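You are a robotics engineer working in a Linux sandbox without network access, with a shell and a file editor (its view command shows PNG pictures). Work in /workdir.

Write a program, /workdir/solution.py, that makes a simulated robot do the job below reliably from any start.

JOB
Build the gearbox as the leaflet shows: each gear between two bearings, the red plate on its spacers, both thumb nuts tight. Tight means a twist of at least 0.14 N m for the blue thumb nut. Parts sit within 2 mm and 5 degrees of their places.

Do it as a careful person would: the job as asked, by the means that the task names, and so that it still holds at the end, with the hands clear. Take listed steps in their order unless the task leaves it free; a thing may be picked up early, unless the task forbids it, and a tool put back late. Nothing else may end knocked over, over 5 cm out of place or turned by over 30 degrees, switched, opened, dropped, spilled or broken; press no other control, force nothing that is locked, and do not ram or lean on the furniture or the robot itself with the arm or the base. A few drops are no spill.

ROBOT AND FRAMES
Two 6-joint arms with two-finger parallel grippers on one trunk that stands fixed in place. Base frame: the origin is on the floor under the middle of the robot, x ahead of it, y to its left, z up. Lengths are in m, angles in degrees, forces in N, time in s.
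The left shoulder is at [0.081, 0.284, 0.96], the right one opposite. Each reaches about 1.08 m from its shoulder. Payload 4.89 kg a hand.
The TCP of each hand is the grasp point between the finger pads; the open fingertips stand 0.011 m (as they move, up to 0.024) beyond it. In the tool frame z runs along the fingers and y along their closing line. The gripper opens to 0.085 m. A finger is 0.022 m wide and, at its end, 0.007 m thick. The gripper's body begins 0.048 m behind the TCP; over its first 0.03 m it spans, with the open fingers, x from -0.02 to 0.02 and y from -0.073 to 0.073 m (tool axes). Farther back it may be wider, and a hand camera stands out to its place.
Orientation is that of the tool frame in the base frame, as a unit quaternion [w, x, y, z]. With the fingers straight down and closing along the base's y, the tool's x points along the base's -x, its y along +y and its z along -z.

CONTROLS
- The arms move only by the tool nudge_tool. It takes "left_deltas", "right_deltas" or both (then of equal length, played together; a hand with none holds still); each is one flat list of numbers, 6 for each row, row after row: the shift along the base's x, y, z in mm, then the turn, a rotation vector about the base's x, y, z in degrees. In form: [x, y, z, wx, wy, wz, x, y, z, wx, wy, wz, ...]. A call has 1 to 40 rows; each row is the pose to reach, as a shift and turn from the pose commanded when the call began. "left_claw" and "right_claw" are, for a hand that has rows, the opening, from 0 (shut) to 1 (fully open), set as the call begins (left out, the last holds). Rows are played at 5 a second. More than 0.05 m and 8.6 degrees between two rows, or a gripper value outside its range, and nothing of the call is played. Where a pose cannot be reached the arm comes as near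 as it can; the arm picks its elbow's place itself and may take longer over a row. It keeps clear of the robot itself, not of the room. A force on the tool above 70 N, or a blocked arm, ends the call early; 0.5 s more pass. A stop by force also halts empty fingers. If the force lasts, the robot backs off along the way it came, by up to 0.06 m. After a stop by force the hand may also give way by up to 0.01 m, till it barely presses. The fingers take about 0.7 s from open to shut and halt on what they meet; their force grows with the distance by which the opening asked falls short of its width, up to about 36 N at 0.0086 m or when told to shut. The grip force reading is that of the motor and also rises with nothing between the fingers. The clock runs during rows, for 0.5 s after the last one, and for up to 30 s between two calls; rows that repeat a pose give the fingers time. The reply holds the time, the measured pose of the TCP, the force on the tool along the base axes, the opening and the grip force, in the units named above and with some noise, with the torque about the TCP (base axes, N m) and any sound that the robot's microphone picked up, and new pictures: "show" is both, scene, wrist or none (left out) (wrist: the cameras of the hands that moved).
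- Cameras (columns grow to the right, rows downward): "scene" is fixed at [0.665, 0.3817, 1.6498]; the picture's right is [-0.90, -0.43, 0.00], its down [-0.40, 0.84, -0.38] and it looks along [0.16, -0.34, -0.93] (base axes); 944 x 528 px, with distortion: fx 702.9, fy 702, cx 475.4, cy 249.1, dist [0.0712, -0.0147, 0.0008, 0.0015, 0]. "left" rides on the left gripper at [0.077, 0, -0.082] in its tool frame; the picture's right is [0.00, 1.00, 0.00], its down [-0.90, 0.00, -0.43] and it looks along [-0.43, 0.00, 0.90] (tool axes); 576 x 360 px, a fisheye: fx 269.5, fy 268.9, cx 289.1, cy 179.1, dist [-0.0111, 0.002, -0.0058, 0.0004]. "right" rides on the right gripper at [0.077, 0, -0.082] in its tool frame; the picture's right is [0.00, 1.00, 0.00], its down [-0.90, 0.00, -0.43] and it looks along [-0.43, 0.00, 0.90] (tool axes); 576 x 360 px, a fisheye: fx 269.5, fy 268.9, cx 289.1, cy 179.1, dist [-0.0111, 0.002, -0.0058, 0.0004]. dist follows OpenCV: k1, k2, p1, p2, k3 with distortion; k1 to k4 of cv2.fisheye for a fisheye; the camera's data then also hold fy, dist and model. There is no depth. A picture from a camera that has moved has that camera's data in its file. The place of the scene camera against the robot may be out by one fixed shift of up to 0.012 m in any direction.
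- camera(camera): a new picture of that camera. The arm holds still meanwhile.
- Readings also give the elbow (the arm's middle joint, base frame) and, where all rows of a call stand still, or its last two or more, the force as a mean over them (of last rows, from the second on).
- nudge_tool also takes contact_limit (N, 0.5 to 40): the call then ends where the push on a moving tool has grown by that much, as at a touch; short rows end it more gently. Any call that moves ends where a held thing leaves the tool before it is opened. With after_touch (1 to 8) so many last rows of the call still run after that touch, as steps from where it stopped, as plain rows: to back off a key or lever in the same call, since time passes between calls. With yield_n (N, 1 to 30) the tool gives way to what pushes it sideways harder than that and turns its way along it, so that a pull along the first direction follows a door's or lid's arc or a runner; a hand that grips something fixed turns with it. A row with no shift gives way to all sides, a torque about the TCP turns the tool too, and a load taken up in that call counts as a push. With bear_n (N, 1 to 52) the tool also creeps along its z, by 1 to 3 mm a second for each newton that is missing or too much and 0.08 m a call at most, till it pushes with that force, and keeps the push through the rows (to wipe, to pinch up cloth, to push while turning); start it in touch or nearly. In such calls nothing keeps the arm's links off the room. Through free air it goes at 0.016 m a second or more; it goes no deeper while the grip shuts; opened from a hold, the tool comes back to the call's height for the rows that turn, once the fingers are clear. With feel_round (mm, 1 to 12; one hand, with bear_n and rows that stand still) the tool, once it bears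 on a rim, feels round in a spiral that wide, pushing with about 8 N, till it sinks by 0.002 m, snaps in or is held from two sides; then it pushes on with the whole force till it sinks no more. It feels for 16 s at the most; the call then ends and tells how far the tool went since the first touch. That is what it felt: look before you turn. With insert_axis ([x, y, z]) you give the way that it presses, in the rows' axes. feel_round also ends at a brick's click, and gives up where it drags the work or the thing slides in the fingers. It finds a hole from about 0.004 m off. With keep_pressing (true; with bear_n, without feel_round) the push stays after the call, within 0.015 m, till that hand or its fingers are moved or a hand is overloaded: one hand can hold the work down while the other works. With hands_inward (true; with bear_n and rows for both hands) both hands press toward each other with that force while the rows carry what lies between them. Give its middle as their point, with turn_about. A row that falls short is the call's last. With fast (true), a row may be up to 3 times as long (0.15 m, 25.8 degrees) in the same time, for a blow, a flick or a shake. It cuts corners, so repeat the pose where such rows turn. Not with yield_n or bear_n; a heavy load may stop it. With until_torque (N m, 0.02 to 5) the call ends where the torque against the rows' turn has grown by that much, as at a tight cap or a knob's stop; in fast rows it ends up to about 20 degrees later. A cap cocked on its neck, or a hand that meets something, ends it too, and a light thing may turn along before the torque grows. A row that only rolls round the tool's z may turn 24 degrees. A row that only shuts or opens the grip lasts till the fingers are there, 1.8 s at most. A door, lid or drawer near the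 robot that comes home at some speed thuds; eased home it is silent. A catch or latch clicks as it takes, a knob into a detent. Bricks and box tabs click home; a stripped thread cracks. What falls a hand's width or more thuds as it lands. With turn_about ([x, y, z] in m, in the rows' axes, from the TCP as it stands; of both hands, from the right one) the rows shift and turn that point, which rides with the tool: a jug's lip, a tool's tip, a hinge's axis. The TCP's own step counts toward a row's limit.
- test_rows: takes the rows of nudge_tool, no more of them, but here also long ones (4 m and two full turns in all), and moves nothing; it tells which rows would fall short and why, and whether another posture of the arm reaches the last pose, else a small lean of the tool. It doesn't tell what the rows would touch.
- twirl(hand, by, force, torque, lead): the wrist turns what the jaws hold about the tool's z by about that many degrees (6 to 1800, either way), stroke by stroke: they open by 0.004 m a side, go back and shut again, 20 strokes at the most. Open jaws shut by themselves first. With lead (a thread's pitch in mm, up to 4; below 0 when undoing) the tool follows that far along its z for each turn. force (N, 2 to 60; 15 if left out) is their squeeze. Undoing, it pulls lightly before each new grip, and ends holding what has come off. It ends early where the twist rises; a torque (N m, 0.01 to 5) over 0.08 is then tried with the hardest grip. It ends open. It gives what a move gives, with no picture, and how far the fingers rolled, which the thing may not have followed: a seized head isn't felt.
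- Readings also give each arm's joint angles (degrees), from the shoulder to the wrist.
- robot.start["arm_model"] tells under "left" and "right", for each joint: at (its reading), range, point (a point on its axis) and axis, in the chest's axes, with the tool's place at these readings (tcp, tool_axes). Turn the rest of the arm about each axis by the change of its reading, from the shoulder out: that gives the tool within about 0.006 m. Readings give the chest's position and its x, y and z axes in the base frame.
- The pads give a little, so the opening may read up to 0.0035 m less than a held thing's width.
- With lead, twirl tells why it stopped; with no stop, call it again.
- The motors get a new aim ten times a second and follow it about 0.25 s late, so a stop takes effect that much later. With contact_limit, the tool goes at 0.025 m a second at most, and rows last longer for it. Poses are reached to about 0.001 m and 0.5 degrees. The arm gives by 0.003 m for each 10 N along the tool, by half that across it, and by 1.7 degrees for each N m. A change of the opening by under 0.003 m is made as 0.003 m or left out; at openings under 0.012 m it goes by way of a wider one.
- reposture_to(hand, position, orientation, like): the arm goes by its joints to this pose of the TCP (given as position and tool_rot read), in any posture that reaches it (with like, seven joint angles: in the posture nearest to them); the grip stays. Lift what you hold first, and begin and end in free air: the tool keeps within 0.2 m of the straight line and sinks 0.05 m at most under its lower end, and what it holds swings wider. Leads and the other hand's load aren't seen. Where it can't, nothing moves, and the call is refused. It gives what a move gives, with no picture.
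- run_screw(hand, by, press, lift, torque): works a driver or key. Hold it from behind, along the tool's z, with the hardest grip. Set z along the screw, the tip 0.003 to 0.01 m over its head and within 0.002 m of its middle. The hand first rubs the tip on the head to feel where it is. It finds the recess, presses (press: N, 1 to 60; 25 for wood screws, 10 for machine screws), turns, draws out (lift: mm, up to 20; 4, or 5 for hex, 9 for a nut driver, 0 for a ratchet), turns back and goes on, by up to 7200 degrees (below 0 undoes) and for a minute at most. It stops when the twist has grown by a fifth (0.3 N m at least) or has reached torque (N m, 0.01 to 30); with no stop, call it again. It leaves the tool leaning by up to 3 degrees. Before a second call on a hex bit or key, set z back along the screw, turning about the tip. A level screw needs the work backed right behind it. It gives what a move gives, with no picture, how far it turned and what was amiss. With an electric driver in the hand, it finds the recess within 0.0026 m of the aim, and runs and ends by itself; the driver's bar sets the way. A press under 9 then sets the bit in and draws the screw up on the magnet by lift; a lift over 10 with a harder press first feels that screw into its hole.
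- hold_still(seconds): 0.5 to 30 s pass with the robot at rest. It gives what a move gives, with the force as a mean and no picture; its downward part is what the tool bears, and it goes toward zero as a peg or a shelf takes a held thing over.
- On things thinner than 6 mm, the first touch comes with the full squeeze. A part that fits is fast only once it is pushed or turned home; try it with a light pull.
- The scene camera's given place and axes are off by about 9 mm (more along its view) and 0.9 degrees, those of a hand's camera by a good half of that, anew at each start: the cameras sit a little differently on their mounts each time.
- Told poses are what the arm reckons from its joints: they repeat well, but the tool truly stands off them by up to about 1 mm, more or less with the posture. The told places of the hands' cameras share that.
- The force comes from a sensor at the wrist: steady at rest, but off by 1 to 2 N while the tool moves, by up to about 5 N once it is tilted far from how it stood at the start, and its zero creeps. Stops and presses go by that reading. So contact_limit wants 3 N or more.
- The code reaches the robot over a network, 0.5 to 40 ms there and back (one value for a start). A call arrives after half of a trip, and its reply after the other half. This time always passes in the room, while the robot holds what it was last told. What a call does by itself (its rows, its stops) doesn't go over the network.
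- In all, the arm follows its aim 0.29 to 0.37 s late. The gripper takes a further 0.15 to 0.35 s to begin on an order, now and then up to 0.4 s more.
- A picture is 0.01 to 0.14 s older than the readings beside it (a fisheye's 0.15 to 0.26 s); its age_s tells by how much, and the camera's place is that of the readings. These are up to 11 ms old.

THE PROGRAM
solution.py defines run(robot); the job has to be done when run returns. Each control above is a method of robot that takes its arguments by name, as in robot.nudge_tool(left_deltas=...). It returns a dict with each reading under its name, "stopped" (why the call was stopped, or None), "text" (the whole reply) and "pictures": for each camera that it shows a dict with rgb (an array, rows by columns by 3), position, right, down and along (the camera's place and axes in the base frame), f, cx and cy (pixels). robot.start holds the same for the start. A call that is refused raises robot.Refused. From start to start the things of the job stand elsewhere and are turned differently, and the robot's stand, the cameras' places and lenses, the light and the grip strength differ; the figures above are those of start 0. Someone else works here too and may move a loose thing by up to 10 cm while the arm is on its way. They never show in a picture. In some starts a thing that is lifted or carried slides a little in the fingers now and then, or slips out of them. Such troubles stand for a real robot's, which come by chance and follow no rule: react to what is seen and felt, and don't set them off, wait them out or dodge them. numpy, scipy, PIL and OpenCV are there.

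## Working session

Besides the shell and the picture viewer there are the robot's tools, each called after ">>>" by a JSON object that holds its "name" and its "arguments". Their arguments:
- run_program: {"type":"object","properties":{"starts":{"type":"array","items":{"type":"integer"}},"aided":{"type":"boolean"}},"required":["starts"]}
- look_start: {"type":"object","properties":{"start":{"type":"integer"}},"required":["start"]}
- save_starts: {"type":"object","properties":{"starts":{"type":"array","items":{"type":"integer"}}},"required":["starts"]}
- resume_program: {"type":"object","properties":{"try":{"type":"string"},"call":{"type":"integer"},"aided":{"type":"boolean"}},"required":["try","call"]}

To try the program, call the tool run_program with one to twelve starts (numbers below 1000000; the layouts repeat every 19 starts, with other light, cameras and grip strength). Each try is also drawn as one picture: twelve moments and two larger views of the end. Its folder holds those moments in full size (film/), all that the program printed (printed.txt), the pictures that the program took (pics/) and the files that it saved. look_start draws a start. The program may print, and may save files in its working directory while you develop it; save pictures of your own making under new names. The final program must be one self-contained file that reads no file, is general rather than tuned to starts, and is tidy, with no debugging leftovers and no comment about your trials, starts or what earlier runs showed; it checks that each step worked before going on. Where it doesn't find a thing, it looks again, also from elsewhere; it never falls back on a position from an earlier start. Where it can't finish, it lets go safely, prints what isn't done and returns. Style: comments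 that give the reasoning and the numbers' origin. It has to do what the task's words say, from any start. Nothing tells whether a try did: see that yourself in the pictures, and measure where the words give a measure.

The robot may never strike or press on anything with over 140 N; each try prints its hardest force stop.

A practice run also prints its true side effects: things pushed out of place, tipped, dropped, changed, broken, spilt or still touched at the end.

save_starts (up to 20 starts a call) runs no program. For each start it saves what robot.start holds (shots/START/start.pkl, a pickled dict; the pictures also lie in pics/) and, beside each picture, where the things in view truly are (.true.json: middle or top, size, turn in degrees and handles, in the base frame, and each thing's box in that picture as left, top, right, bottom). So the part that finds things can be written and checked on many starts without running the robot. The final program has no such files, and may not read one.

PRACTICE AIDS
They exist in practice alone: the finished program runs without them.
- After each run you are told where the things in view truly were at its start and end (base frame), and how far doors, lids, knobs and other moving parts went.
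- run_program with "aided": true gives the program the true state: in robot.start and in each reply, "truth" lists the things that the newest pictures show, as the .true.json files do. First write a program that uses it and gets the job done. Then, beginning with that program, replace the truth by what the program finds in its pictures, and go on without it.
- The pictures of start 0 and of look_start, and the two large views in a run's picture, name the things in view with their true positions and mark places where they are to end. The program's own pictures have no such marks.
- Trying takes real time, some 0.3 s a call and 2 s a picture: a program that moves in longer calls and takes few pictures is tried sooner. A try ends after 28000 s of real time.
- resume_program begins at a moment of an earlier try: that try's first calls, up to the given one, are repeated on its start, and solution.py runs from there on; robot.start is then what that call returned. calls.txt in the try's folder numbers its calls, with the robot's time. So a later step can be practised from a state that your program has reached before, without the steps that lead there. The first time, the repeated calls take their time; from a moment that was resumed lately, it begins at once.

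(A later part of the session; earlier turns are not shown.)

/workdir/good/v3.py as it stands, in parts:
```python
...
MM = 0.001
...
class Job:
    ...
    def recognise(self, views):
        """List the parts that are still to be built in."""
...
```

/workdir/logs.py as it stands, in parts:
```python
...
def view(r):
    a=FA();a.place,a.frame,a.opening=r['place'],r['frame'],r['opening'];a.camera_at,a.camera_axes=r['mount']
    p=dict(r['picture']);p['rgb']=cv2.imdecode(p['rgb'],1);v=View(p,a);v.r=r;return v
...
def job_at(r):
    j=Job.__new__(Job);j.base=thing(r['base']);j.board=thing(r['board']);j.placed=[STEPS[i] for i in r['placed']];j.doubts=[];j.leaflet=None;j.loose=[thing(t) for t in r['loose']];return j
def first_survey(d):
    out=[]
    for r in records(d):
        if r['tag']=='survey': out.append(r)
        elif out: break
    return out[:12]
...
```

```bash
cd /workdir; sed -n 620,1130p main.py
```

```text
        tries = []
        for frame in frames:
            centre = floor + kind.rest_height(frame[:, 2]) * UP
            scores = scan(views, kind, centre, frame, shifts)
            tries.append((scores.max(), centre + shifts[scores.argmax()], frame))
        tries.sort(key=lambda t: -t[0])
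        parts = [Thing(kind, *refine(views, kind, centre, frame, freedoms)) for _, centre, frame in tries[:4]]
        return max(((part, part.quality(views)) for part in parts), key=lambda pair: pair[1])

    part, quality = best(UPRIGHT, FREE[:3])
    if not kind.either_way:
        others = [(UPSIDE_DOWN, FREE[:3]), (LYING, LEVEL), (PROPPED + [f @ DOWN for f in PROPPED], FREE)]
    else:
        others = [(LYING[:12], LEVEL), (UPRIGHT + PROPPED, FREE)] if quality < 0.9 else [(UPRIGHT, FREE)]
    for frames, freedoms in others:
        other, better = best(frames, freedoms)
        if better > quality + 0.08:
            part, quality = other, better
    return part, quality


def measure(views, guess, freedoms):
    """A part that is within a millimetre or two of guess; the red plate either way up."""
    kinds = (PLATE, UPTURNED_PLATE) if guess.kind is PLATE else (guess.kind,)
    return max((Thing(kind, *refine(views, kind, guess.centre, guess.frame, freedoms)) for kind in kinds),
               key=lambda part: part.quality(views))


def candidates(views, kind, frames, middles, ground):
    """Where, within 3 cm of the middles, the part most seems to rest in one of the frames, best
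    first.  It rests on the ground, or at the middle's own height where that is greater."""
    tile = MM * grid(np.arange(-28.75, 30, 2.5), np.arange(-28.75, 30, 2.5), [0])
    spots, scores = [], []
    for middle in middles:
        points, near = middle + tile, nearest_views(views, middle)
        points[:, 2] = np.maximum(ground.height(points), middle[2])
        spots.append(points)
        scores.append(np.max([scan(near, kind, middle + kind.rest_height(frame[:, 2]) * UP, frame, points - middle)
                              for frame in frames], 0))
    spots, scores = np.vstack(spots), np.concatenate(scores)
    while scores.max() > 0:
        spot = spots[scores.argmax()]
        yield spot
        scores[np.linalg.norm((spots - spot)[:, :2], axis=1) < kind.radius + 6 * MM] = 0


def locate_held(view, part):
    """The part in the fingers, given how it was gripped.  Between the pads it can only slide in
    their plane and swing about the closing line; a slide along the line of sight does not show."""
    closing = view.frame[:, 1]
    across = unit(np.cross(closing, part.centre - view.eye))
    freedoms = np.array([[*across, 0, 0, 0], [0, 0, 0, *closing]])
    shifts = np.outer(np.arange(-12, 12.5, 0.5) * MM, across)
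    tries = []
    for swing in np.arange(-45, 46, 5) * DEG:
        frame = turn(swing * closing) @ part.frame
        scores = scan([view], part.kind, part.centre, frame, shifts)
        tries.append((scores.max(), part.centre + shifts[scores.argmax()], frame))
    tries.sort(key=lambda t: -t[0])
    first, *others = [Thing(part.kind, *refine([view], part.kind, centre, frame, freedoms))
                      for _, centre, frame in [(0, part.centre, part.frame), *tries[:3]]]
    best = max(others, key=lambda thing: thing.quality([view]))
    return best if best.quality([view]) > first.quality([view]) + 0.15 else first


# ---------------------------------------------------------------- one arm

TOUCH = 6.0  # N: well over the 2 N that the wrist's sensor is off by while it moves


def width_of(hold):
    """How far apart the pads are on a part, given in the tool frame: across it or on its ends."""
    return 2 * (hold.kind.half if abs(hold.frame[1, 2]) > 0.9 else hold.kind.radius)


class Arm:
    """Moves one hand to absolute poses, knows what it can reach and takes its pictures."""

    def __init__(self, robot, name):
        self.robot, self.name = robot, name
        self.side = 1 if name == "left" else -1
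        self.offset = np.zeros(3)  # added to its readings, so that both arms agree on places
        self.held = None  # the part in the fingers, as a Thing in the tool frame
        self._measure_links(robot.start)
        self._read(robot.start)
        # The camera in the tool frame: as told for now, calibrated later.
        told = robot.start["pictures"][name]
        axes = self.frame.T @ np.array([told["right"], told["down"], told["along"]]).T
        self.camera_axes = Rotation.from_matrix(axes).as_matrix()
        self.camera_at = self.frame.T @ (np.array(told["position"]) - self.place)

    def _measure_links(self, start):
        model = start["arm_model"][self.name]
        point, axis = np.array(model["point"]), np.array(model["axis"])
        across = axis[1]

        def flat(v):
            return np.linalg.norm(v - (v @ across) * across)

        self.shoulder = point[0] + start["chest position"]
        self.stretch = flat(point[3] - point[1]) + flat(point[4] - point[3])
        self.sidestep = (point[5] - point[0]) @ across
        self.wrist_link = abs((point[6] - point[5]) @ axis[5])
        self.hand_length = abs((np.array(model["tcp"]) - point[5]) @ axis[6])

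    def _read(self, reply):
        w, x, y, z = reply[self.name + "_tool_rot"]
        self.place = reply[self.name + "_position"] + self.offset
        self.frame = Rotation.from_quat([x, y, z, w]).as_matrix()
        self.opening, self.squeeze = reply[self.name + "_finger_gap"], reply[self.name + "_grip_force"]
        self.reply = reply

    def _call(self, control, **options):
        """Use one of the robot's controls.  Returns why it stopped early, or None."""
        try:
            self._read(control(**options))
        except self.robot.Refused as why:
            raise Trouble(f"a call for the {self.name} arm was refused: {why}") from why
        return self.reply["stopped"]

    def posture(self, place, frame):
        """Shoulder pan, wrist roll, spare reach and the wrist's joints for (stacks of) poses."""
        along = frame[..., 2]
        outer = place - self.hand_length * along
        rel = outer - self.shoulder
        pan = (np.arctan2(rel[..., 1], rel[..., 0])
               - np.arcsin(self.sidestep / np.hypot(rel[..., 0], rel[..., 1])))
        across = heading(pan + np.pi / 2)
        link = unit(np.cross(along, across))
        inner = outer - self.wrist_link * link
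        forearm = inner - self.sidestep * across
        spare = self.stretch - np.linalg.norm(forearm - self.shoulder, axis=-1)
        spare = np.where(np.abs(np.sum(along * across, -1)) < 0.94, spare, -1.0)  # wrist singularity
        roll = np.arctan2(np.sum(frame[..., 1] * link, -1), -np.sum(frame[..., 0] * link, -1))
        return pan, -roll, spare, np.stack([outer, inner, forearm], -2)

    def spare_reach(self, place, frame):
        """How far the elbow is from straight (m); negative too beyond the roll joint's range."""
        _, roll, spare, _ = self.posture(place, frame)
        return np.where(np.abs(roll) < 165 * DEG, spare, -1.0)

    def clearance(self, terrain, place, frame):
        """Height over the terrain of the hand's body and of the wrist, whose joints are 65 mm round."""
        wrist = self.posture(place, frame)[3]
        return np.minimum(terrain.gap(carried(HAND, place, frame), 12), terrain.gap(wrist, 12) - 0.065)

    def _unwound(self, place, frame):
        """Yaw and swing, with the yaw counted the way that the roll joint has to go."""
        pan, roll, _, _ = self.posture(place, frame)
        yaw, swing = yaw_and_swing(frame)
        return pan + roll + wrap(yaw - pan - roll), swing

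    def leg(self, start, end, step):
        """Poses from start to end, eased at both ends and within a row's limits."""
        (yaw0, swing0), (yaw1, swing1) = self._unwound(*start), self._unwound(*end)
        angle = np.linalg.norm(swing1 - swing0) + abs(yaw1 - yaw0)
        count = int(max(1, np.ceil(np.linalg.norm(end[0] - start[0]) / step - 1e-6),
                        np.ceil(angle / (8.3 * DEG))))
        speeds = np.r_[0.5, np.ones(count - 1), 0.5] if count > 2 and step > 0.01 else np.ones(count)
        return [(start[0] + s * (end[0] - start[0]),
                 tool_frame(yaw0 + s * (yaw1 - yaw0), swing0 + s * (swing1 - swing0)))
                for s in np.cumsum(speeds) / speeds.sum()]

    def move(self, *stops, step=0.045, settle=0, opening=None, show="none", **options):
        """Go through (place, frame) stops in straight legs, in as few calls as the limits allow.
        Rows count from the measured pose, so each move makes up for what the last one missed."""
        poses, last = [], (self.place, self.frame)
        for stop in stops:
            poses += [last] * bool(poses) + self.leg(last, stop, step)
            last = stop
        poses += [last] * settle
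        claw = {} if opening is None else {self.name + "_claw": float(min(opening / FULL_OPENING, 1))}
        while poses:
            rows = [np.r_[(p - self.place) / MM, turn_between(self.frame, f) / DEG] for p, f in poses[:40]]
            rows = list(itertools.takewhile(lambda row: np.linalg.norm(row[3:]) < 168, rows))
            poses = poses[len(rows):]
            if self._call(self.robot.nudge_tool, show="none" if poses else show, **claw, **options,
                          **{self.name + "_deltas": np.ravel(rows).tolist()}):
                break
        return self.reply["stopped"]

    def go(self, *stops, **options):
        """As move, where nothing should be met."""
        stopped = self.move(*stops, **options)
        if stopped:
            raise Trouble(f"the {self.name} arm was stopped: {stopped}")

    def ease(self, place, frame):
        """Go among the parts, slowly enough to give up at a light touch."""
        if (self.move((place, frame), step=5 * MM, settle=1, contact_limit=TOUCH)
                or np.linalg.norm(self.place - place) > 2.5 * MM):
            raise Trouble(f"the {self.name} hand did not get there: {self.reply['stopped'] or 'it met something'}")

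    def feel(self, place, frame):
        """Go down until something is touched, and tell how far above place that was.
        The contact limit acts only when the aim is some 5 mm past the touch, a firm push.
        Near place the aim stays shallower, and a touch shows as the hand falling short of it."""
        for depth in mm(2.5, 5, 7.5):
            stopped = self.move((place - depth * UP, frame), step=MM, contact_limit=TOUCH)
            rise = (self.place - place)[2]
            if stopped:
                break
            if rise + depth > 1.2 * MM:  # in free air poses are reached to about 1 mm
                self.go((self.place + (rise + depth) * UP, self.frame))  # takes the push off
                break
        return rise

    def grip(self, opening):
        self.go((self.place, self.frame), opening=opening, settle=1)

    def grips(self, hold):
        """Whether the shut fingers have the width of that hold, which reads up to 3.5 mm too small."""
        return -4.5 * MM < self.opening - width_of(hold) < 2 * MM

    def look(self, *stops, **options):
        """Go there and take a picture; two still rows let it catch up with the readings."""
        self.go(*stops, settle=2, show="wrist", **options)
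        return View(self.reply["pictures"][self.name], self)

    def screw(self, turns, pitch, **options):
        """Turn what is between the fingers, a turn to a call at most.
        Tells whether it ended because the torque asked for was reached."""
        calls, place, frame = int(np.ceil(abs(turns))), self.place, self.frame
        for _ in range(calls):
            stopped = self._call(self.robot.twirl, hand=self.name, by=float(360 * turns / calls),
                                 lead=float(np.sign(turns) * pitch / MM), **options)
            if "torque" in (stopped or ""):
                return True
            # The hand wanders by half a millimetre in a turn, and would take the work along.
            self.go((np.r_[place[:2], self.place[2]], frame))
        return False

    def correct(self, by):
        self.offset, self.place = self.offset + by, self.place + by

    def hold(self, part):
        """Note that this part, given in the base frame, is in the fingers."""
        self.held = Thing(part.kind, (part.centre - self.place) @ self.frame, self.frame.T @ part.frame)

    def in_hand(self):
        """The held part in the base frame."""
        return Thing(self.held.kind, self.place + self.frame @ self.held.centre, self.frame @ self.held.frame)

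    def lifted(self, place, frame, floor):
        """The same pose, raised until the hand and what it holds are above floor."""
        points = np.vstack([HAND, *finger_blocks(0.02), *finger_blocks(FULL_OPENING),
                            *(self.held.blocks() if self.held else [])])
        return place + max(0.0, floor - carried(points, place, frame)[:, 2].min()) * UP, frame

    def route(self, terrain, place, frame):
        """Stops that lead up over the parts, across, and to just above the pose.  If the straight way
        swings the hand into something or out of reach, it goes higher or nearer the body."""
        floor = terrain.floor
        start, end = self.lifted(self.place, self.frame, floor), self.lifted(place, frame, floor)
        for rise, back in (0, 0), (0.03, 0), (0.03, 0.04), (0.06, 0.06), (0.1, 0.1):
            vias = [(p + rise * UP - back * unit(p - self.shoulder), f) for p, f in (start, end)]
            poses = self.leg(*vias, 0.02)
            places, frames = np.array([p for p, _ in poses]), np.array([f for _, f in poses])
            if (all(self.lifted(p, f, floor - 5 * MM)[0][2] == p[2] for p, f in poses)
                    and self.posture(places, frames)[2].min() > 0
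                    and self.clearance(terrain, places, frames).min() > 0):
                break
        stops, last = [], (self.place, self.frame)
        for stop in start, *vias, end:
            if np.linalg.norm(stop[0] - last[0]) > MM or not np.allclose(stop[1], last[1]):
                stops.append(stop)
                last = stop
        return stops[:-1] + [end]

    def viewpoint(self, terrain, target, yaws, distance=0.17, slant=25 * DEG, tilt=0.0):
        """A pose from which the camera sees target, at the first of the yaws that serves.
        The fingers lean away from the shoulder as far as the reach demands."""
        ray = np.array([-np.sin(slant), 0, np.cos(slant)])
        outward = np.cross(heading(self.posture(target, DOWN)[0]), UP)
        for more, yaw in itertools.product(np.arange(0, 50, 5) * DEG, yaws):
            frame = tool_frame(yaw, outward * (tilt + more))
            place, _ = self.lifted(target - frame @ (self.camera_at + distance * ray), frame, terrain.floor)
            if self.spare_reach(place, frame) > 0.01 and self.clearance(terrain, place, frame) > 0:
                return place, frame
        return None


def calibrate(arm, views, guess, felt):
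    """Find how the camera really sits on the hand, from the base plate's four screws as seen from
    several sides.  guess is within 3 cm of the plate; felt tells that its height is exact."""
    yaw, sightings = yaw_of(guess.frame), []
    for view in views:
        base, _ = find_flat(view, BASE, guess.centre, (0.03, 0.03), yaw + np.arange(-3, 4) * DEG,
                            MM, rises=mm(-16, -8, 0, 8, 16), freedoms=FREE)
        for spot in SCREW_SPOTS:
            pose = refine([view], SCREW, base.point(spot), base.frame, SLIDING)
            if match([view], SCREW, *pose) > 0.25:
                sightings.append((view, spot, view.project(pose[0])))
    told_at, told_axes = arm.camera_at, arm.camera_axes

    def base_for(x):
        """x holds the camera's shift and turn, then the plate's shift and yaw, in mm and degrees."""
        return Thing(BASE, guess.centre + x[6:9] * MM, turn((yaw + x[9] * DEG) * UP))

    def misses(x):
        """Pixel errors; then the told mount, trusted to about 5 mm and half a degree."""
        arm.camera_at, arm.camera_axes = told_at + x[:3] * MM, told_axes @ turn(x[3:6] * DEG)
        errors = [view.project(base_for(x).point(spot)) - pixel for view, spot, pixel in sightings]
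        return np.r_[np.ravel(errors), x[:3] / 30, x[3:6] / 3, x[8] * 5 * felt]

    x = least_squares(misses, np.zeros(10), loss="soft_l1", f_scale=0.4).x
    errors = np.linalg.norm(misses(x)[:2 * len(sightings)].reshape(-1, 2), axis=1)
    if np.sum(errors < 1.2) < 3 * len(views):  # a good fit leaves 0.3 pixels; a post may hide one screw
        arm.camera_at, arm.camera_axes = told_at, told_axes
        raise Trouble("the base plate's screws were not seen well enough")
    return base_for(x)


# ---------------------------------------------------------------- choosing a grip

# A step of the leaflet.  y and z: where the part's frame ends, in mm on the base plate.
# engage: how many mm above that it first meets what it goes onto.
# slack: within so many mm of home it is past all that it can land on, and may be let go.
# grips, best first: a point so many mm up from the fingertips goes so many mm over that frame.
Step = collections.namedtuple("Step", "kind y z engage slack grips")

BEARINGS = {"large": LARGE_BEARING, "medium": SMALL_BEARING, "small": SMALL_BEARING}
# The medium gear goes in first: it has a neighbour on either side, 0.4 and 0.9 mm away.
GEARS = {"medium": MEDIUM_GEAR, "small": SMALL_GEAR, "large": LARGE_GEAR}
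STEPS = (
    # The pocket's rim reaches to a lower bearing's middle.  The fingertips go just past that, or
    # their rounded ends might ride up over it; they land on the rim, and it drops the last 1 mm.
    [Step(kind, SHAFTS[size], 4, 4, 2.7, ((3, 2.5),)) for size, kind in BEARINGS.items()]
    + [Step(kind, SHAFTS[size], 17, 12, 3, ((6, 0.5), (4, 2), (0, 1))) for size, kind in GEARS.items()]
    + [Step(kind, SHAFTS[size], 30, 7, 2, ((4, 2.5), (2, 2.3))) for size, kind in BEARINGS.items()]
    + [Step(SPACER, y, 14, POST_HEIGHT, 35, ((8, 4), (4, 6), (-0.5, 1))) for y in POSTS]
    + [Step(PLATE, 0, PLATE_TOP, POST_HEIGHT - 28, 2.5, ((5, -4), (4, -2.5)))]
    # A nut drops 6 mm down the post before it meets the thread, and then takes six turns.
    + [Step(NUT, y, POST_HEIGHT + 3, 6, 3, ((6, 1.5), (3, 1.5), (0, 1))) for y in POSTS])

# A pose of the tool at a part.  early: how far above it the fingertips may land on something.
Stance = collections.namedtuple("Stance", "cost hold place frame opening early")
# Two stances with one hold.  final: the goal is the part's place in the gearbox, not a halt on the way.
Plan = collections.namedtuple("Plan", "cost arm pick put goal final")
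NOWHERE = Stance(np.inf, None, None, DOWN, None, None)
SPOT = Round("spot", (0, 0), [], [], None)  # to hold it is to put the shut fingertips on it


@functools.lru_cache(maxsize=None)
def finger_points(width, opening):
    """The space that the fingers sweep between these openings: pads closely, linkage coarsely."""
    wide, shut = finger_blocks(opening), finger_blocks(width)
    return np.vstack([spread(block, 4 * MM) for block in (*wide[:4], *shut[:2])]
                     + [spread(block, 9 * MM) for block in wide[4:]])


def hold_for(kind, lean, bite, at, aside=0, spin=0):
    """A part in the tool frame, aside mm off the pads' middle.  With a positive lean (degrees) the
    camera's side of the hand is raised."""
    frame = (turn(spin * DEG * UP) @ DOWN @ turn([0, lean * DEG, 0])).T
    return Thing(kind, tip_reach(2 * kind.radius) * UP + mm(aside, 0, -bite) - at * MM * frame[:, 2], frame)


# To turn the red plate over, the hands lean towards the same end of it and grip it 50 mm apart,
# which leaves 14 mm between their fingers.  These are the holds of the first hand.
PASSING_HOLDS = [Thing(PLATE, hold.centre + 25 * MM * unit(np.array([1, 0, 1])), hold.frame)
                 for hold in (hold_for(PLATE, 45, 2, -4.5, spin=spin) for spin in (-90, 90))]


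def firm_holds(step):
    """Holds that are fit for putting the part in, with their costs.  Leaning the hand about its
    closing line gains reach and lets it set a lying part upright."""
    return [(abs(lean) / 8 + rank, hold_for(step.kind, lean, *grip, spin=spin))
            for lean in range(-30, 91, 5) for rank, grip in enumerate(step.grips)
            for spin in ((-90, 90) if step.kind is PLATE else (0,))]


def awkward_holds(step):
    """Holds that only serve to fetch a part out of a corner or to turn it over: from any side, near
    an end of it, with a corner of the pads, or on both its ends if no shaft stands out."""
    kind = step.kind
    if kind is PLATE:
        return [(cost + abs(y) / 20, Thing(PLATE, hold.point(mm(0, y, 0)), hold.frame))
                for cost, hold in firm_holds(step) if cost < 5 for y in range(-75, 76, 15)]
    end, holds = kind.half / MM - 1.5, []
    for bite, aside in itertools.product((5.5, 3.5), (0, 5, -5, 8.5, -8.5)):
        cost = abs(aside) / 4 + (bite < 5)
        holds += [(cost + (at != 0), hold_for(kind, lean, bite, at, aside)) for at in (0, end, -end)
                  for lean in (range(-90, 91, 15) if kind.either_way else range(-165, 181, 15))]
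        if len(kind.cylinders) == 1:
            centre = tip_reach(2 * kind.half) * UP + mm(aside, 0, -bite)
            holds.append((cost, Thing(kind, centre, turn([np.pi / 2, 0, 0]))))
    return holds


def best_stance(arm, terrain, hold, thing, spares, earlies=(0.0,), square=False):
    """The roomiest tool pose that has the held part where thing is.  A round part may be turned
    about its axis.  spares: how much wider than it the fingers open."""
    frames = thing.frame[None]
    if isinstance(hold.kind, Round):
        axis = thing.frame[:, 2]
        level = np.arctan2(axis[1], axis[0])  # start from a turn with a level closing line
        frames = (turn(np.arccos(np.clip(axis[2], -1, 1)) * heading(level + np.pi / 2))
                  @ turn(np.outer(level + np.arange(0, 360, 10) * DEG, UP)))
        if hold.kind.either_way:
            frames = np.vstack([frames, frames @ DOWN])
    tools = frames @ hold.frame.T
    places = thing.centre - tools @ hold.centre
    lift = terrain.floor - np.vstack(thing.blocks())[:, 2].min()
    spare = np.minimum(arm.spare_reach(places, tools), arm.spare_reach(places + lift * UP, tools))
    usable = (spare > 4 * MM) & (tools[:, 2, 2] < -0.25)
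    places, tools, spare = places[usable], tools[usable], spare[usable]
    # A bent elbow, little roll and a level closing line are better; so is closing across the
    # base plate, where its ends and screws are in sight.
    costs = (0.7 * (spare < 0.015) + 0.15 * np.abs(arm.posture(places, tools)[1])
             + 4 * np.abs(tools[:, 2, 1]) + square * 2 * np.abs(tools[:, :, 1] @ thing.frame[:, 1]))
    costs[arm.clearance(terrain, places, tools) < 5 * MM] = np.inf
    best, width = NOWHERE, width_of(hold)
    for (narrow, spare), early in itertools.product(enumerate(spares), earlies):
        points = carried(finger_points(width, width + spare), places + early * UP, tools)
        room = np.select([terrain.gap(points, margin) > 0.7 * MM for margin in (7, 4, 2)], [0, 1, 3], np.inf)
        total = costs + room + narrow + 0.5 * early / MM
        if len(total) and total.min() < best.cost:
            i = total.argmin()
            best = Stance(total[i], hold, places[i], tools[i], width + spare, early)
    return best


def best_plan(arms, terrain, holds, part, goals, final):
    """The best way to take part to one of the goals with one of the holds.  If there is none,
    the plan's stances are NOWHERE, and it only names the arm that is nearer."""
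    nearer = max(arms, key=lambda arm: arm.posture(part.centre, DOWN)[2])
    best, earlies = Plan(np.inf, nearer, NOWHERE, NOWHERE, None, False), mm(0, 1.5) if final else mm(0, 2, 5)
    for cost, hold in sorted(holds, key=lambda pair: pair[0]):
        for arm, cost in zip(arms, (cost, cost + 0.3)):  # changing arms takes time
            pick = best_stance(arm, terrain, hold, part, mm(12, 6, 3)) if cost < best.cost else NOWHERE
            for goal in goals if cost + pick.cost < best.cost else []:
                put = best_stance(arm, terrain, hold, goal, mm(7), earlies, final)
                if cost + pick.cost + put.cost < best.cost:
                    best = Plan(cost + pick.cost + put.cost, arm, pick, put, goal, final)
    return best


def free_spots(arms, terrain, board, count=3):
    """Bare places on the board with room for the fingers, within the reach of both arms if may be."""
    bare = np.abs(terrain.heights - board.centre[2]) < 0.5 * MM
    room = cv2.distanceTransform(np.uint8(bare), cv2.DIST_L2, 3) * MM
    spots = board.point(MM * grid(range(-120, 121, 10), range(-250, 251, 10), [0]))
    cells = np.int32((spots[:, :2] - terrain.ORIGIN) / MM)
    reach = np.min([arm.posture(spots + 0.1 * UP, DOWN[None])[2] for arm in arms], 0)
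    merit = np.minimum(room[cells[:, 0], cells[:, 1]], 0.045) + 0.3 * np.minimum(reach, 0.03)
    for _ in range(count):
        spot = spots[merit.argmax()]
        merit[np.linalg.norm(spots - spot, axis=1) < 0.06] = -np.inf
        yield spot


# ---------------------------------------------------------------- the job

# The most distinct parts are looked for first; what they cover is then left out of the pictures.
SEARCH_ORDER = (SMALL_GEAR, LARGE_BEARING, NUT, SMALL_BEARING, LARGE_GEAR, SPACER, MEDIUM_GEAR)
# Where to try again, in mm along the tool's x and y, when a part lands on a rim.  The pads centre
# it along y, so x is the more doubtful; the chamfers take up about 1 mm.
PECKS = ((0, 0), (-1, 0), (1, 0), (0, 1), (0, -1), (-2, 0), (2, 0), (-1, 1), (-1, -1), (1, 1), (1, -1))
# Grip force (N) against the twist to tighten with (N m).  That is over the 0.14 asked for by
# more than the sensor's error, under the 0.009 for each newton at which the fingers slip, and
# well under the 0.35 at which the whole loose gearbox turns along.
TWISTS = (20, 30), (0.17, 0.22)
PITCH, THREAD = 1 * MM, 6 * MM  # the posts' thread, and how far a nut runs down it
PATIENCE = 12  # tries at one step before giving up; three times as many troubles in the whole job


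class Job:
    def __init__(self, robot):
        self.arms = [Arm(robot, "right"), Arm(robot, "left")]  # the one last used comes first
        self.board = self.base = self.first_base = self.leaflet = None
        self.loose = []  # parts that lie about, as last seen
        self.doubts = collections.deque(maxlen=3)  # the last finds that a look or a grip did not bear out
        self.placed, self.tightened = [], []  # steps
        self.surveys = self.troubles = 0
        self.underway = False  # a part has been picked up, and is not yet known to be anywhere

    # ------------------------------------------------------------ what is where

    def goal(self, step):
        return Thing(step.kind, self.base.point(mm(0, step.y, step.z)), self.base.frame)

    def built(self, but=None):
        return [self.goal(step) for step in self.placed if step is not but]

    def ground(self):
        """What a loose part can rest on."""
        plates = [part for part in self.loose if part.kind is PLATE]
        return Terrain(self.board, [self.base, *self.built(), *plates])

    def terrain(self, but=None):
        """All that a hand has to keep clear of."""
        fixtures = Thing(FIXTURES, self.board.centre, self.board.frame)
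        leaflet = self.leaflet or Thing(UNSEEN_LEAFLET, self.board.point(mm(165, 0, -8)), self.board.frame)
        return Terrain(self.board, [fixtures, leaflet, self.base, *self.built(),
                                    *(part for part in self.loose if part is not but)])

    # ------------------------------------------------------------ getting about

    def route(self, arm, place, frame):
        """Stops to above a pose.  The other arm first makes room."""
        if arm is not self.arms[0]:
            self.park(self.arms[0])
            self.arms.reverse()
        return arm.route(self.terrain(), place, frame)

    def park(self, arm):
        """Back over the table's edge on its own side, clear of the other arm's work."""
        place = np.array([0.52, 0.35 * arm.side, 1.03])
        arm.go(*(arm.route(self.terrain(), place, DOWN) if self.base else [(place, DOWN)]))
```

```bash
cd /workdir; sed -n 1130,1653p main.py
```

```text
    def view(self, arm, target, yaws, **options):
        """A picture of target from the first of the yaws that can be reached, in a list; or none."""
        pose = arm.viewpoint(self.terrain(), target, yaws, **options)
        opening = None if arm.held else FULL_OPENING
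        return [arm.look(*self.route(arm, *pose), opening=opening)] if pose else []

    def side_view(self, arm, target, yaw, **options):
        """The same from a quarter turn round, whichever way the wrist has more room."""
        pan = arm.posture(target, DOWN)[0]
        yaws = sorted((yaw - np.pi / 2, yaw + np.pi / 2), key=lambda y: abs(wrap(y - pan)))
        return self.view(arm, target, yaws, **options)

    def lift(self, arm, **options):
        """Straight up to the height at which hands travel."""
        arm.go(arm.lifted(arm.place, arm.frame, Terrain(self.board, []).floor), **options)

    def release(self, arm, opening):
        arm.grip(opening)
        arm.held = None
        self.lift(arm)

    # ------------------------------------------------------------ getting ready

    def prepare(self):
        """Find the board and the base plate, and calibrate both hands on that."""
        self.park(self.arms[1])
        arm = self.arms[0]
        for x, y in (0.72, -0.03), (0.70, -0.15), (0.66, 0.08):  # 0.35 m up, the camera sees it all
            view = arm.look((np.array([x, y, 1.02]), DOWN), opening=FULL_OPENING)
            self.board, _ = find_flat(view, BOARD, np.array([0.8, 0, BOARD_TOP]), (0.15, 0.25),
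                                      np.arange(-30, 31, 1.5) * DEG, 3 * MM)
            self.base, score = find_flat(view, BASE, self.board.centre + BASE_THICKNESS * UP,
                                         (0.17, 0.25), np.arange(0, 360, 4) * DEG, 2 * MM)
            try:
                if score < 0.2:
                    raise Trouble("the base plate is not in sight")
                self.base = self.first_base = self.calibrate(arm)
                break
            except Trouble as trouble:
                print("looking again:", trouble)
        else:
            raise Trouble("the base plate was not found")
        self.board, _ = find_flat(view, BOARD, np.r_[self.board.centre[:2], self.base.centre[2] - BASE_THICKNESS],
                                  (0.05, 0.05), yaw_of(self.board.frame) + np.arange(-3, 4) * DEG, 3 * MM)
        other = self.arms[1]
        self.persist(lambda: other.correct(self.base.centre - self.calibrate(other).centre))

    def calibrate(self, arm):
        """Calibrate the arm's camera.  Returns the base plate as that arm measures it."""
        target, quarter = self.base.centre, arm.side * np.pi / 2
        views = (self.view(arm, target, [-quarter], slant=20 * DEG)
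                 + self.view(arm, target, [0.0], tilt=24 * DEG)
                 + self.view(arm, target, [quarter], slant=20 * DEG))
        told = arm.camera_at, arm.camera_axes
        base = calibrate(arm, views, self.base, felt=False)
        # Pictures leave the height a millimetre in doubt, so the shut fingers feel for it,
        # on a bare strip beside the pockets.
        frame = tool_frame(yaw_of(base.frame) % np.pi - np.pi / 2)
        spot = min((base.point(mm(x, y, 0)) for x in (-27, 27) for y in (-45, 45)),
                   key=lambda spot: np.linalg.norm(spot - arm.shoulder)) + tip_reach(0) * UP
        arm.go(*self.route(arm, spot, frame), opening=0)
        arm.ease(spot + 8 * MM * UP, frame)
        rise = arm.feel(spot, frame)
        self.lift(arm)
        if abs(rise) > 3.5 * MM:
            raise Trouble("the base plate was not felt where it was seen")
        arm.camera_at, arm.camera_axes = told
        return calibrate(arm, views, Thing(BASE, base.centre + rise * UP, base.frame), felt=True)

    # ------------------------------------------------------------ looking

    def survey(self):
        """Photograph the board and its surroundings, each time from another side, and list the parts."""
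        yaw = (0, 50, -50)[self.surveys % 3] * DEG
        self.surveys += 1
        views = []
        for arm in list(self.arms):
            for x, y in (-130, 80), (0, 80), (120, 80), (120, 240), (0, 240), (-130, 240):
                views += self.view(arm, self.board.point(mm(x, y * arm.side, 0)), [yaw, 0.0],
                                   distance=0.22, slant=12 * DEG)
        self.recognise(views)

    def recognise(self, views):
        """List the parts that are still to be built in."""
        wanted = collections.Counter(step.kind for step in STEPS if step not in self.placed)
        self.board = Thing(BOARD, *refine(views, BOARD, self.board.centre, self.board.frame, FLAT))
        self.leaflet = self.leaflet or self.find_leaflet(views)
        self.loose = []
        if wanted[PLATE]:
            finds = [find_flat(view, PLATE, self.board.centre, (0.2, 0.25), np.arange(0, 360, 6) * DEG,
                               3 * MM, rises=mm(17, 34, 50))[0]  # on its rails, or fallen on the gearbox
                     for view in nearest_views(views, self.board.centre)]
            plate = max(finds, key=lambda find: match(views, PLATE, find.centre, find.frame))
            self.loose.append(Thing(PLATE, *refine(views, PLATE, plate.centre, plate.frame, LEVEL)))
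        parts, wiped = [*self.built(), *self.loose], views
        for kind in filter(wanted.get, SEARCH_ORDER):
            wiped = [view.wiped(parts) for view in wiped]
            parts = self.search(views, wiped, kind, wanted[kind])
            self.loose += parts

    def find_leaflet(self, views):
        """The leaflet behind the board, or None.  A dropped part may roll up to its foot."""
        around, finds = self.board.point(mm(235, 0, -8)), []
        for view in nearest_views(views, around):
            foot, _ = find_flat(view, LEAFLET_FOOT, around, (0.08, 0.16),
                                yaw_of(self.board.frame) + np.arange(-18, 19) * DEG, 3 * MM)
            pose = refine(views, LEAFLET, foot.centre, foot.frame, FLAT, (8, 8, 6, 4, 3, 2, 1.5, 1))
            finds.append(Thing(LEAFLET, *pose))
        return max((find for find in finds if find.quality(views) > 0.55),
                   key=lambda find: find.quality(views), default=None)

    def search(self, whole, wiped, kind, count):
        """The likeliest parts of a kind, on the board or up to 14 cm off it.  The views come whole,
        and with the known things wiped out."""
        table = self.board.point(MM * grid(range(-210, 271, 60), range(-390, 391, 60), [-8]))
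        # Dropped on the gearbox, it may be caught at any height and angle.  On top of it, it loses
        # many of its edges by the wiping, but there its height tells it from what is built in.
        stack = self.base.point(MM * grid(range(-30, 31, 60), range(-90, 91, 60), range(-4, 41, 4)))
        anyhow = UPRIGHT + leaning(40, 8) + LYING[:12:2]
        tops, bare, finds = self.ground(), Terrain(self.board, []), []
        printed = Terrain(self.board, [self.leaflet] if self.leaflet else [])  # it shows parts too
        for views, frames, middles, ground in ((wiped, UPRIGHT, table, tops), (wiped, LYING[:12], table, tops),
                                               (wiped, anyhow, stack, bare), (whole, anyhow, stack[::12], tops)):
            spots = (spot for spot in candidates(views, kind, frames, middles, ground)
                     if printed.height(spot) < self.board.centre[2] + MM)
            for spot in itertools.islice(spots, count + 2):
                part, quality = locate(nearest_views(views, spot), kind, spot)
                part.belief = quality - self.doubt(part)
                listed = any(part.coincides(other) for other in self.loose if other.belief > quality)
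                if quality > 0.4 and not listed and (views is wiped or part.centre[2] > tops.height(part.centre)):
                    finds.append(part)
            best = []
            for part in sorted(finds, key=lambda part: -part.belief):
                if len(best) < count and not any(map(part.is_like, best)):
                    best.append(part)
            if sum(part.belief > 0.75 for part in best) == count:
                break
        return best

    def doubt(self, part):
        """What speaks against a find: a let-down there before, the letters of the board's title,
        and a lying pose, whose straight outline fits many an edge."""
        return (0.25 * sum(map(part.is_like, self.doubts)) + 0.2 * part.is_over(self.board, *TITLE)
                + 0.1 * (tilt_of(part.frame) > 60 * DEG))

    def settle(self, views, part):
        """What a part rests on tells its height better than the pictures do.  It also tells which
        way up a nut is: from above both ways look much alike, but one stands 4 mm lower."""
        ground, ways = self.ground(), [part]
        if part.kind is NUT:
            ways.append(Thing(NUT, *refine(views, NUT, part.centre, part.squared().frame @ DOWN, FREE[:3])))
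        hovers = np.array([way.floor()[2] - ground.height(way.centre) for way in ways])
        best = np.argmax([way.quality(views) for way in ways] - 0.06 * np.minimum(np.abs(hovers) / MM, 4))
        if abs(hovers[best]) < 1.5 * MM:
            ways[best].centre[2] -= hovers[best]
        return ways[best]

    def inspect(self, arm, part, yaw):
        """Measure a part from two sides, last from where it will be gripped."""
        views = self.side_view(arm, part.centre, yaw) + self.view(arm, part.centre, [yaw, 0.0])
        if not views:
            raise Trouble(f"the {part.kind.name} can't be looked at")
        if part.kind is PLATE:
            yaws = yaw_of(part.frame) + (np.arange(-6, 7, 2)[:, None] + [0, 180]).ravel() * DEG
            seen = measure(views, find_flat(views[-1], PLATE, part.centre, (0.02, 0.02), yaws, MM)[0], FREE)
            if tilt_of(seen.frame) < 2 * DEG:
                seen.frame = turn(yaw_of(seen.frame) * UP)
        else:
            seen = self.settle(views, locate(views, part.kind, part.floor())[0])
        built_in = any(map(seen.coincides, self.built()))
        # A part that lies among others fits poorly, so in doubt the fingers decide.
        if built_in or seen.quality(views) < 0.48 or seen.quality(views[-1:]) < 0.3:
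            self.doubts.append(part)
            raise Trouble(f"the {part.kind.name} is not where it was seen")
        return seen

    def track_base(self, arm, view):
        """The base plate lies loose, so it is measured anew before each part goes on: in this
        view, or else in one from higher up, where it is also searched for farther off."""
        covered = any(step.kind is PLATE for step in self.placed)
        marks, whole = (PLATE, PLATE) if covered else (BASE_MARKS, BASE)
        rise = covered * PLATE_TOP * MM * UP
        cover = [part for part in self.built() if part.kind is NUT or not covered]

        def fit(view, centre, frame):
            view = view.without(cover + ([arm.in_hand()] if arm.held else []))
            seen = Thing(marks, *refine([view], marks, centre, frame, FLAT))
            return seen if seen.quality([view]) > 0.5 else None

        was = self.base.centre + rise, self.base.frame
        seen = fit(view, *was)
        for view in [] if seen else self.view(arm, was[0], [0.0], distance=0.24, slant=12 * DEG):
            yaws = yaw_of(self.base.frame) + np.arange(-40, 41, 2) * DEG
            rough, _ = find_flat(view, whole, was[0], (0.11, 0.11), yaws, 1.5 * MM)
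            seen = fit(view, *was) or fit(view, rough.centre, rough.frame)
        if not seen:
            raise Trouble("the base plate is not seen")
        self.base = Thing(BASE, seen.centre - rise, seen.frame)

    def resight(self, arm, frame):
        """Track the base plate in a picture of its own, with the hand turned like frame."""
        for view in self.view(arm, self.base.centre + 20 * MM * UP, [yaw_and_swing(frame)[0], 0.0]):
            self.track_base(arm, view)

    def is_home(self, step):
        """Whether a part is in its place.  One view will do for a part that was felt to go home;
        a dropped one has to be seen from two sides, level and at its height."""
        if step.kind in (SPACER, NUT):
            return self.is_on_post(step)
        arm, felt = self.arms[0], step in self.placed
        yaw, views = yaw_and_swing(arm.frame)[0], []
        for second in False, True:
            target = self.goal(step).centre
            more = self.side_view(arm, target, yaw) if second else self.view(arm, target, [yaw, 0.0])
            if more and felt:
                self.track_base(arm, more[0])
            goal, views = self.goal(step), views + more
            seen = measure(views, goal, FREE if len(views) > 1 else SLIDING)
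            if ((felt or second) and seen.kind is step.kind and seen.quality(views) > (0.45 if felt else 0.62)
                    and np.linalg.norm(seen.centre - goal.centre) < 2.5 * MM and tilt_of(seen.frame) < 8 * DEG):
                return True
        return False

    def is_on_post(self, step):
        """A spacer or nut is hard to see on its post, but plain to feel."""
        arm, stance = self.upright_stance(step)
        try:
            return self.reach_for(arm, stance)
        except Trouble:  # it lies beside the post
            return False
        finally:
            self.release(arm, stance.opening)

    # ------------------------------------------------------------ handling

    def plan(self, step, part):
        """Straight to its place if one grip can do that.  Else to a free spot for a new grip:
        upright or, failing that, lying.  At worst the fingers disregard how it leans."""
        terrain, firm, awkward = self.terrain(but=part), firm_holds(step), awkward_holds(step)
        if part.kind is UPTURNED_PLATE:
            holds = [(0, hold) for hold in PASSING_HOLDS]
            plan = best_plan(self.arms, terrain, holds, part, self.rests(PLATE, UPRIGHT, terrain), False)
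        else:
            plan = best_plan(self.arms, terrain, firm, part, [self.goal(step)], True)
        for holds, thing in (firm, part), (awkward, part), (awkward, part.squared()):
            for frames in UPRIGHT, LYING[::6]:
                if plan.pick is NOWHERE:
                    rests = self.rests(step.kind, frames, terrain)
                    plan = best_plan(self.arms, terrain, holds, thing, rests, False)
        return plan

    def rests(self, kind, frames, terrain):
        """Where a part can be put aside.  The red plate goes back on its rails, either way round."""
        if kind is PLATE:
            return [Thing(PLATE, self.board.point(RAILS), self.board.frame @ turn(yaw * UP)) for yaw in (0, np.pi)]
        return [Thing(kind, spot + kind.rest_height(frame[:, 2]) * UP, frame)
                for spot in free_spots(self.arms, terrain, self.board) for frame in frames]

    def choose(self, step):
        """A part for this step and a plan for it, after a survey if none is known.  One that has
        fallen on the base plate comes first, as it is in the way; then the credible and handy ones."""
        if not any(part.kind is step.kind for part in self.loose):
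            self.survey()
        plans = [(self.plan(step, part), part) for part in self.loose if part.kind is step.kind]
        if not plans:
            raise Trouble(f"no {step.kind.name} was found")
        return min(plans, key=lambda pair: (
            not pair[1].is_over(self.base, np.zeros(3), mm(40, 95)), pair[1].belief < 0.6,
            not pair[0].final, pair[0].cost))

    def first_stance(self, terrain, holds, thing, spare):
        """An arm and a pose for the first of the holds that can be had, rather with the arm in use."""
        for hold in holds:
            stances = [best_stance(arm, terrain, hold, thing, [spare]) for arm in self.arms]
            better = int(stances[1].cost + 0.5 < stances[0].cost)
            if stances[better] is not NOWHERE:
                break
        return self.arms[better], stances[better]

    def upright_stance(self, step):
        """An arm and a pose to grip a part on a post, with the hand as upright as it can be."""
        terrain = Terrain(self.board, [self.base, *self.built(but=step)])
        leans = (0,) if step.kind is NUT else (0, -15, -30)  # a nut has to be turned about its axis
        holds = [hold_for(step.kind, lean, *step.grips[0]) for lean in leans]
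        arm, stance = self.first_stance(terrain, holds, self.goal(step), 10 * MM)
        if stance is NOWHERE:
            raise Trouble(f"the {step.kind.name}'s place is out of reach")
        return arm, stance

    def dislodge(self, part):
        """Push a part that can't be gripped out of its corner, by a little over half its length:
        along or across the base plate, whichever way is free and lets the shut fingers in behind it,
        and rather towards the nearer shoulder."""
        terrain, corners = self.terrain(but=part), np.vstack(part.blocks()) - part.centre
        # Leaning fingers stay back a little, so that their lower corner clears the ground.
        holds = [hold_for(SPOT, lean, -abs(lean) / 7, 0) for lean in (0, -15, 15, -30, 30, 45)]
        away = min((part.centre - arm.shoulder for arm in self.arms), key=np.linalg.norm)
        for way in sorted([*self.base.frame.T[:2], *-self.base.frame.T[:2]], key=away.dot):
            push = way * (np.max(-corners @ way) + 16 * MM)
            path = part.centre + np.linspace(0, push)
            gaps = terrain.gap(path[:, None] + 0.8 * corners, 0)  # shrunk, as it may graze things
            behind = Thing(SPOT, part.centre - push + (corners[:, 2].min() + 5 * MM) * UP, np.eye(3))
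            arm, stance = self.first_stance(self.terrain(), holds, behind, 0.0)
            if stance is not NOWHERE and gaps.min() > gaps[0] - 2 * MM:
                arm.go(*self.route(arm, stance.place, stance.frame), opening=0)
                arm.ease(stance.place, stance.frame)
                arm.ease(stance.place + push, stance.frame)
                return arm.go((stance.place + push - 5 * MM * way, stance.frame))

    def reach_for(self, arm, stance):
        """Come straight down to the pose and shut the fingers.  Tells whether the part is in them."""
        arm.go(*self.route(arm, stance.place, stance.frame), opening=stance.opening)
        arm.ease(stance.place, stance.frame)
        arm.go((stance.place, stance.frame), opening=0, settle=2)
        return arm.grips(stance.hold)

    def pick(self, plan, part):
        """Grip a part and ease it off its stand or peg.  What does not come freely is let go again."""
        arm, stance = plan.arm, plan.pick
        if not self.reach_for(arm, stance):
            self.doubts.append(part)
            raise Trouble(f"the fingers did not close on the {part.kind.name}")
        self.underway = True
        arm.ease(stance.place + 15 * MM * UP, stance.frame)
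        arm.held = stance.hold
        self.loose.remove(part)

    def check_hold(self, arm, view):
        """Make sure that the part is still as it was gripped.  Pictures of a well held part are
        off by up to 1.3 mm and 8 degrees."""
        kind, expected = arm.held.kind, arm.in_hand()
        if not arm.grips(arm.held):
            raise Trouble(f"the {kind.name} slipped out of the fingers")
        seen = locate_held(view, expected)
        shift, swing = seen.centre - expected.centre, turn_between(seen.frame, expected.frame)
        if seen.quality([view]) > 0.45 and (np.linalg.norm(shift) > 2 * MM or np.linalg.norm(swing) > 11 * DEG):
            arm.hold(seen)
            raise Trouble(f"the {kind.name} slid in the fingers")

    def fit(self, plan, step):
        """Take the held part to its place and let it down until it is felt to be home."""
        arm, put = plan.arm, plan.put
        view = arm.look(*self.route(arm, put.place, put.frame))
        self.check_hold(arm, view)
        if step.kind is not PLATE:  # which hides the base plate
            self.track_base(arm, view)
        frame = self.base.frame @ plan.goal.frame.T @ put.frame
        home = self.goal(step).centre - frame @ arm.held.centre
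        if np.linalg.norm((home - arm.place)[:2]) > 4 * MM:
            arm.go(*self.route(arm, home, frame))
        for x, y in PECKS:
            place = home + (x * np.cross(frame[:, 1], UP) + y * frame[:, 1]) * MM
            arm.ease(place + (step.engage + 4) * MM * UP, frame)
            short = arm.feel(place, frame)
            if short < -4 * MM or not arm.grips(arm.held):
                break
            if short < max(step.slack * MM, put.early + 1.2 * MM):
                return self.release(arm, put.opening)
        raise Trouble(f"the {step.kind.name} did not go in")

    def set_down(self, arm, put, rest):
        arm.go(*self.route(arm, put.place, put.frame))
        arm.feel(put.place, put.frame)
        self.loose.append(rest)
        self.release(arm, put.opening)

    def put_aside(self, arm):
        """Stand the held part on a free spot; or, if that can't be done, lay it down as it hangs."""
        terrain = self.terrain()
        put, rest = min(((best_stance(arm, terrain, arm.held, rest, mm(7), mm(0, 2, 5, 12)), rest)
                         for rest in self.rests(arm.held.kind, UPRIGHT, terrain)), key=lambda pair: pair[0].cost)
        if put is NOWHERE:
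            frame = arm.frame if arm.frame[2, 2] < -0.25 else DOWN  # a level hand's wrist would hit the table
            put = Stance(0, arm.held, rest.centre - frame @ arm.held.centre, frame, arm.opening + 7 * MM, 0)
        self.set_down(arm, put, rest)

    def turn_over(self):
        """Pass the red plate to the other hand, which grips it from its other face and lays it down.
        It stands on edge over its rails, between level hands that point 45 degrees inward."""
        giver, taker = self.arms

        def meeting(arm, ahead, back=0.0):
            frame = turn(-arm.side * 45 * DEG * UP) @ turn([0, np.pi / 2, 0]) @ turn(arm.side * np.pi / 2 * UP)
            spot = self.board.point(RAILS) + mm(ahead, 0, 185)  # high enough for the wrists, which hang below
            return spot - (tip_reach(2 * PLATE.radius) - 2 * MM + back) * frame[:, 2], frame

        giver.go(*giver.route(self.terrain(), *meeting(giver, -25)))
        try:
            taker.go(*taker.route(self.terrain(), *meeting(taker, 25, 0.06)), opening=FULL_OPENING)
            taker.ease(*meeting(taker, 25))
            taker.grip(0)
            if taker.grips(giver.held):
                plate, giver.held = giver.in_hand(), None
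                taker.hold(Thing(PLATE, plate.point(mm(0, 0, -9)), plate.frame @ DOWN))
                self.arms.reverse()
        finally:
            empty = self.arms[1]
            empty.grip(FULL_OPENING)
            empty.go((empty.place - 0.06 * empty.frame[:, 2], empty.frame))
            self.park(empty)
        self.put_aside(self.arms[0])

    def recover(self):
        """Empty the hand and raise it."""
        arm = self.arms[0]
        if arm.held:
            arm.grip(0)
            if arm.grips(arm.held):
                self.lift(arm, step=5 * MM)
                return self.put_aside(arm)
        self.release(arm, arm.opening + 7 * MM)

    def persist(self, action):
        """Do something; after trouble start it again, trusting nothing that was seen before."""
        for attempt in range(PATIENCE):
            try:
                if attempt:
                    self.recover()
                    self.loose = []
                return action()
            except Trouble as trouble:
                print("trouble:", trouble)
                self.troubles += 1
                if self.troubles > 3 * PATIENCE:
                    break
        raise Trouble("it failed too often")

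    # ------------------------------------------------------------ the steps

    def place(self, step):
        """Fetch a part and fit it, with new grips on the way if need be."""
        if self.underway:  # the last try may have shifted the base plate, or dropped the part home
            if step.kind is not PLATE:
                self.resight(self.arms[0], DOWN)
            if self.is_home(step):
                self.underway = False
                return self.placed.append(step)
        for _ in range(4):
            plan, part = self.choose(step)
            if step.kind is PLATE:
                self.resight(plan.arm, plan.put.frame)
            seen = self.inspect(plan.arm, part, yaw_and_swing(plan.pick.frame)[0])
            self.loose[self.loose.index(part)] = seen
            plan = self.plan(step, seen)
            if plan.pick is NOWHERE:
                self.doubts.append(seen)
                self.dislodge(seen)
                raise Trouble(f"the {step.kind.name} could not be gripped as it lay")
            self.pick(plan, seen)
            if plan.final:
                break
            if plan.pick.hold in PASSING_HOLDS:
                self.turn_over()
            else:
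                self.set_down(plan.arm, plan.put, plan.goal)
        else:
            raise Trouble(f"no grip takes the {step.kind.name} to its place")
        self.fit(plan, step)
        self.placed.append(step)
        if step.kind is not NUT and not self.is_home(step):  # a nut is felt for when it is tightened
            self.placed.remove(step)
            raise Trouble(f"the {step.kind.name} is not in its place")
        self.underway = False

    def grip_nut(self, step):
        """Grip a nut on its post with the hand upright.  Returns the arm, and how far the nut
        still is from the plate, which the shut fingers first feel on its top."""
        arm, stance = self.upright_stance(step)
        offset = stance.place - self.goal(step).centre
        self.resight(arm, stance.frame)
        # The fingers drag the loose gearbox onto their axis, so they aim towards where it first stood.
        centre = self.goal(step).centre
        centre += np.clip(self.first_base.point(mm(0, step.y, step.z)) - centre, -1.5 * MM, 1.5 * MM)
        top = centre + (NUT.half + tip_reach(0)) * UP
        arm.go(*self.route(arm, top, stance.frame), opening=0)
        rise = arm.feel(top, stance.frame)
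        self.lift(arm)
        if not self.reach_for(arm, stance._replace(place=centre + offset + rise * UP)):
            self.placed.remove(step)
            raise Trouble("the thumb nut is not on its post")
        return arm, THREAD + rise

    def tighten(self, step):
        """Screw a nut down.  It counts as tight when it is felt to be on the plate and then
        stands the twist once more."""
        stiff = False
        for _ in range(4):
            arm, left = self.grip_nut(step)
            down, twist = left < 1.5 * MM, float(np.interp(arm.squeeze, *TWISTS))
            if stiff and not down:  # it jammed on its way: back it off by a turn
                arm.screw(-1, PITCH)
            stiff = arm.screw(max(left / PITCH, 0) + 0.2, PITCH, torque=twist)
            self.lift(arm)
            if down and stiff:
                return self.tightened.append(step)
        raise Trouble("the thumb nut did not screw down")

    def undone(self):
        """What is left to do, in order: a method and its step."""
        return ([(self.place, step) for step in STEPS if step not in self.placed]
                + [(self.tighten, step) for step in STEPS if step.kind is NUT and step not in self.tightened])

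    def advance(self):
        method, step = self.undone()[0]
        method(step)


def run(robot):
    job = Job(robot)
    try:
        job.prepare()
        while job.undone():
            job.persist(job.advance)
    except Trouble as trouble:
        print("giving up:", trouble)
    try:
        if job.undone() and job.base:
            job.recover()
        job.park(job.arms[0])
    except Trouble as trouble:
        print("the hand could not be taken clear:", trouble)
    undone = [f"{method.__name__} {step.kind.name}" for method, step in job.undone()]
    print("not done: " + ", ".join(undone) if undone else "the gearbox is built")
```

```bash
cd /workdir; export OMP_NUM_THREADS=1 OPENBLAS_NUM_THREADS=1; cat > t_mem.py <<'EOF'
import sys,time,resource,importlib.util
spec=importlib.util.spec_from_file_location('main',sys.argv[1]);M=importlib.util.module_from_spec(spec);sys.modules['main']=M;spec.loader.exec_module(M)
from logs import *
rss=lambda:resource.getrusage(resource.RUSAGE_SELF).ru_maxrss//1024
print(sys.argv[1],'imported',rss(),'MB')
for d in sys.argv[2:]:
    rs=first_survey(d);t0=time.process_time();V=[view(r) for r in rs];j=job_at(rs[-1]);print(' views',len(V),rss(),'MB %.1f s'%(time.process_time()-t0));t0=time.process_time()
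    j.recognise(V);print(' recognise',rss(),'MB %.1f s'%(time.process_time()-t0),[tuple(np.round(p.centre/MM,1).tolist()) for p in j.loose][:4]);del V
EOF
python t_mem.py good/v2.py 049_start66; python t_mem.py good/v3.py 049_start66; grep -n "def recognise" -A22 good/v2.py
```

```text
good/v2.py imported 91 MB
 views 12 248 MB 0.5 s
 recognise 248 MB 25.3 s [(705.5, -49.6, 764.9), (861.1, 173.5, 765.5), (790.1, -274.5, 752.0), (790.0, -204.4, 752.3)]
good/v3.py imported 91 MB
 views 12 245 MB 0.4 s
 recognise 421 MB 24.3 s [(705.5, -49.6, 764.9), (861.1, 173.5, 765.5), (790.1, -274.5, 752.0), (790.0, -204.4, 752.3)]
1187:    def recognise(self, views):
1188-        """List the parts that are still to be built in."""
1189-        wanted = collections.Counter(step.kind for step in STEPS if step not in self.placed)
1190-        self.board = Thing(BOARD, *refine(views, BOARD, self.board.centre, self.board.frame, FLAT))
1191-        self.leaflet = self.leaflet or self.find_leaflet(views)
1192-        self.loose = []
1193-        if wanted[PLATE]:
1194-            finds = [find_flat(view, PLATE, self.board.centre + 17 * MM * UP, (0.2, 0.25),
1195-                               np.arange(0, 360, 6) * DEG, 3 * MM)[0]
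1196-                     for view in nearest_views(views, self.board.centre)]
1197-            plate = max(finds, key=lambda find: match(views, PLATE, find.centre, find.frame))
1198-            self.loose.append(Thing(PLATE, *refine(views, PLATE, plate.centre, plate.frame, LEVEL)))
1199-        parts = [*self.built(), *self.loose]
1200-        for kind in filter(wanted.get, SEARCH_ORDER):
1201-            for view in views:
1202-                view.erase(parts)
1203-            parts = self.search(views, kind, wanted[kind])
1204-            self.loose += parts
1205-
1206-    def find_leaflet(self, views):
1207-        """The leaflet behind the board, or None.  A dropped part may roll up to its foot."""
1208-        around, finds = self.board.point(mm(235, 0, -8)), []
1209-        for view in nearest_views(views, around):
```

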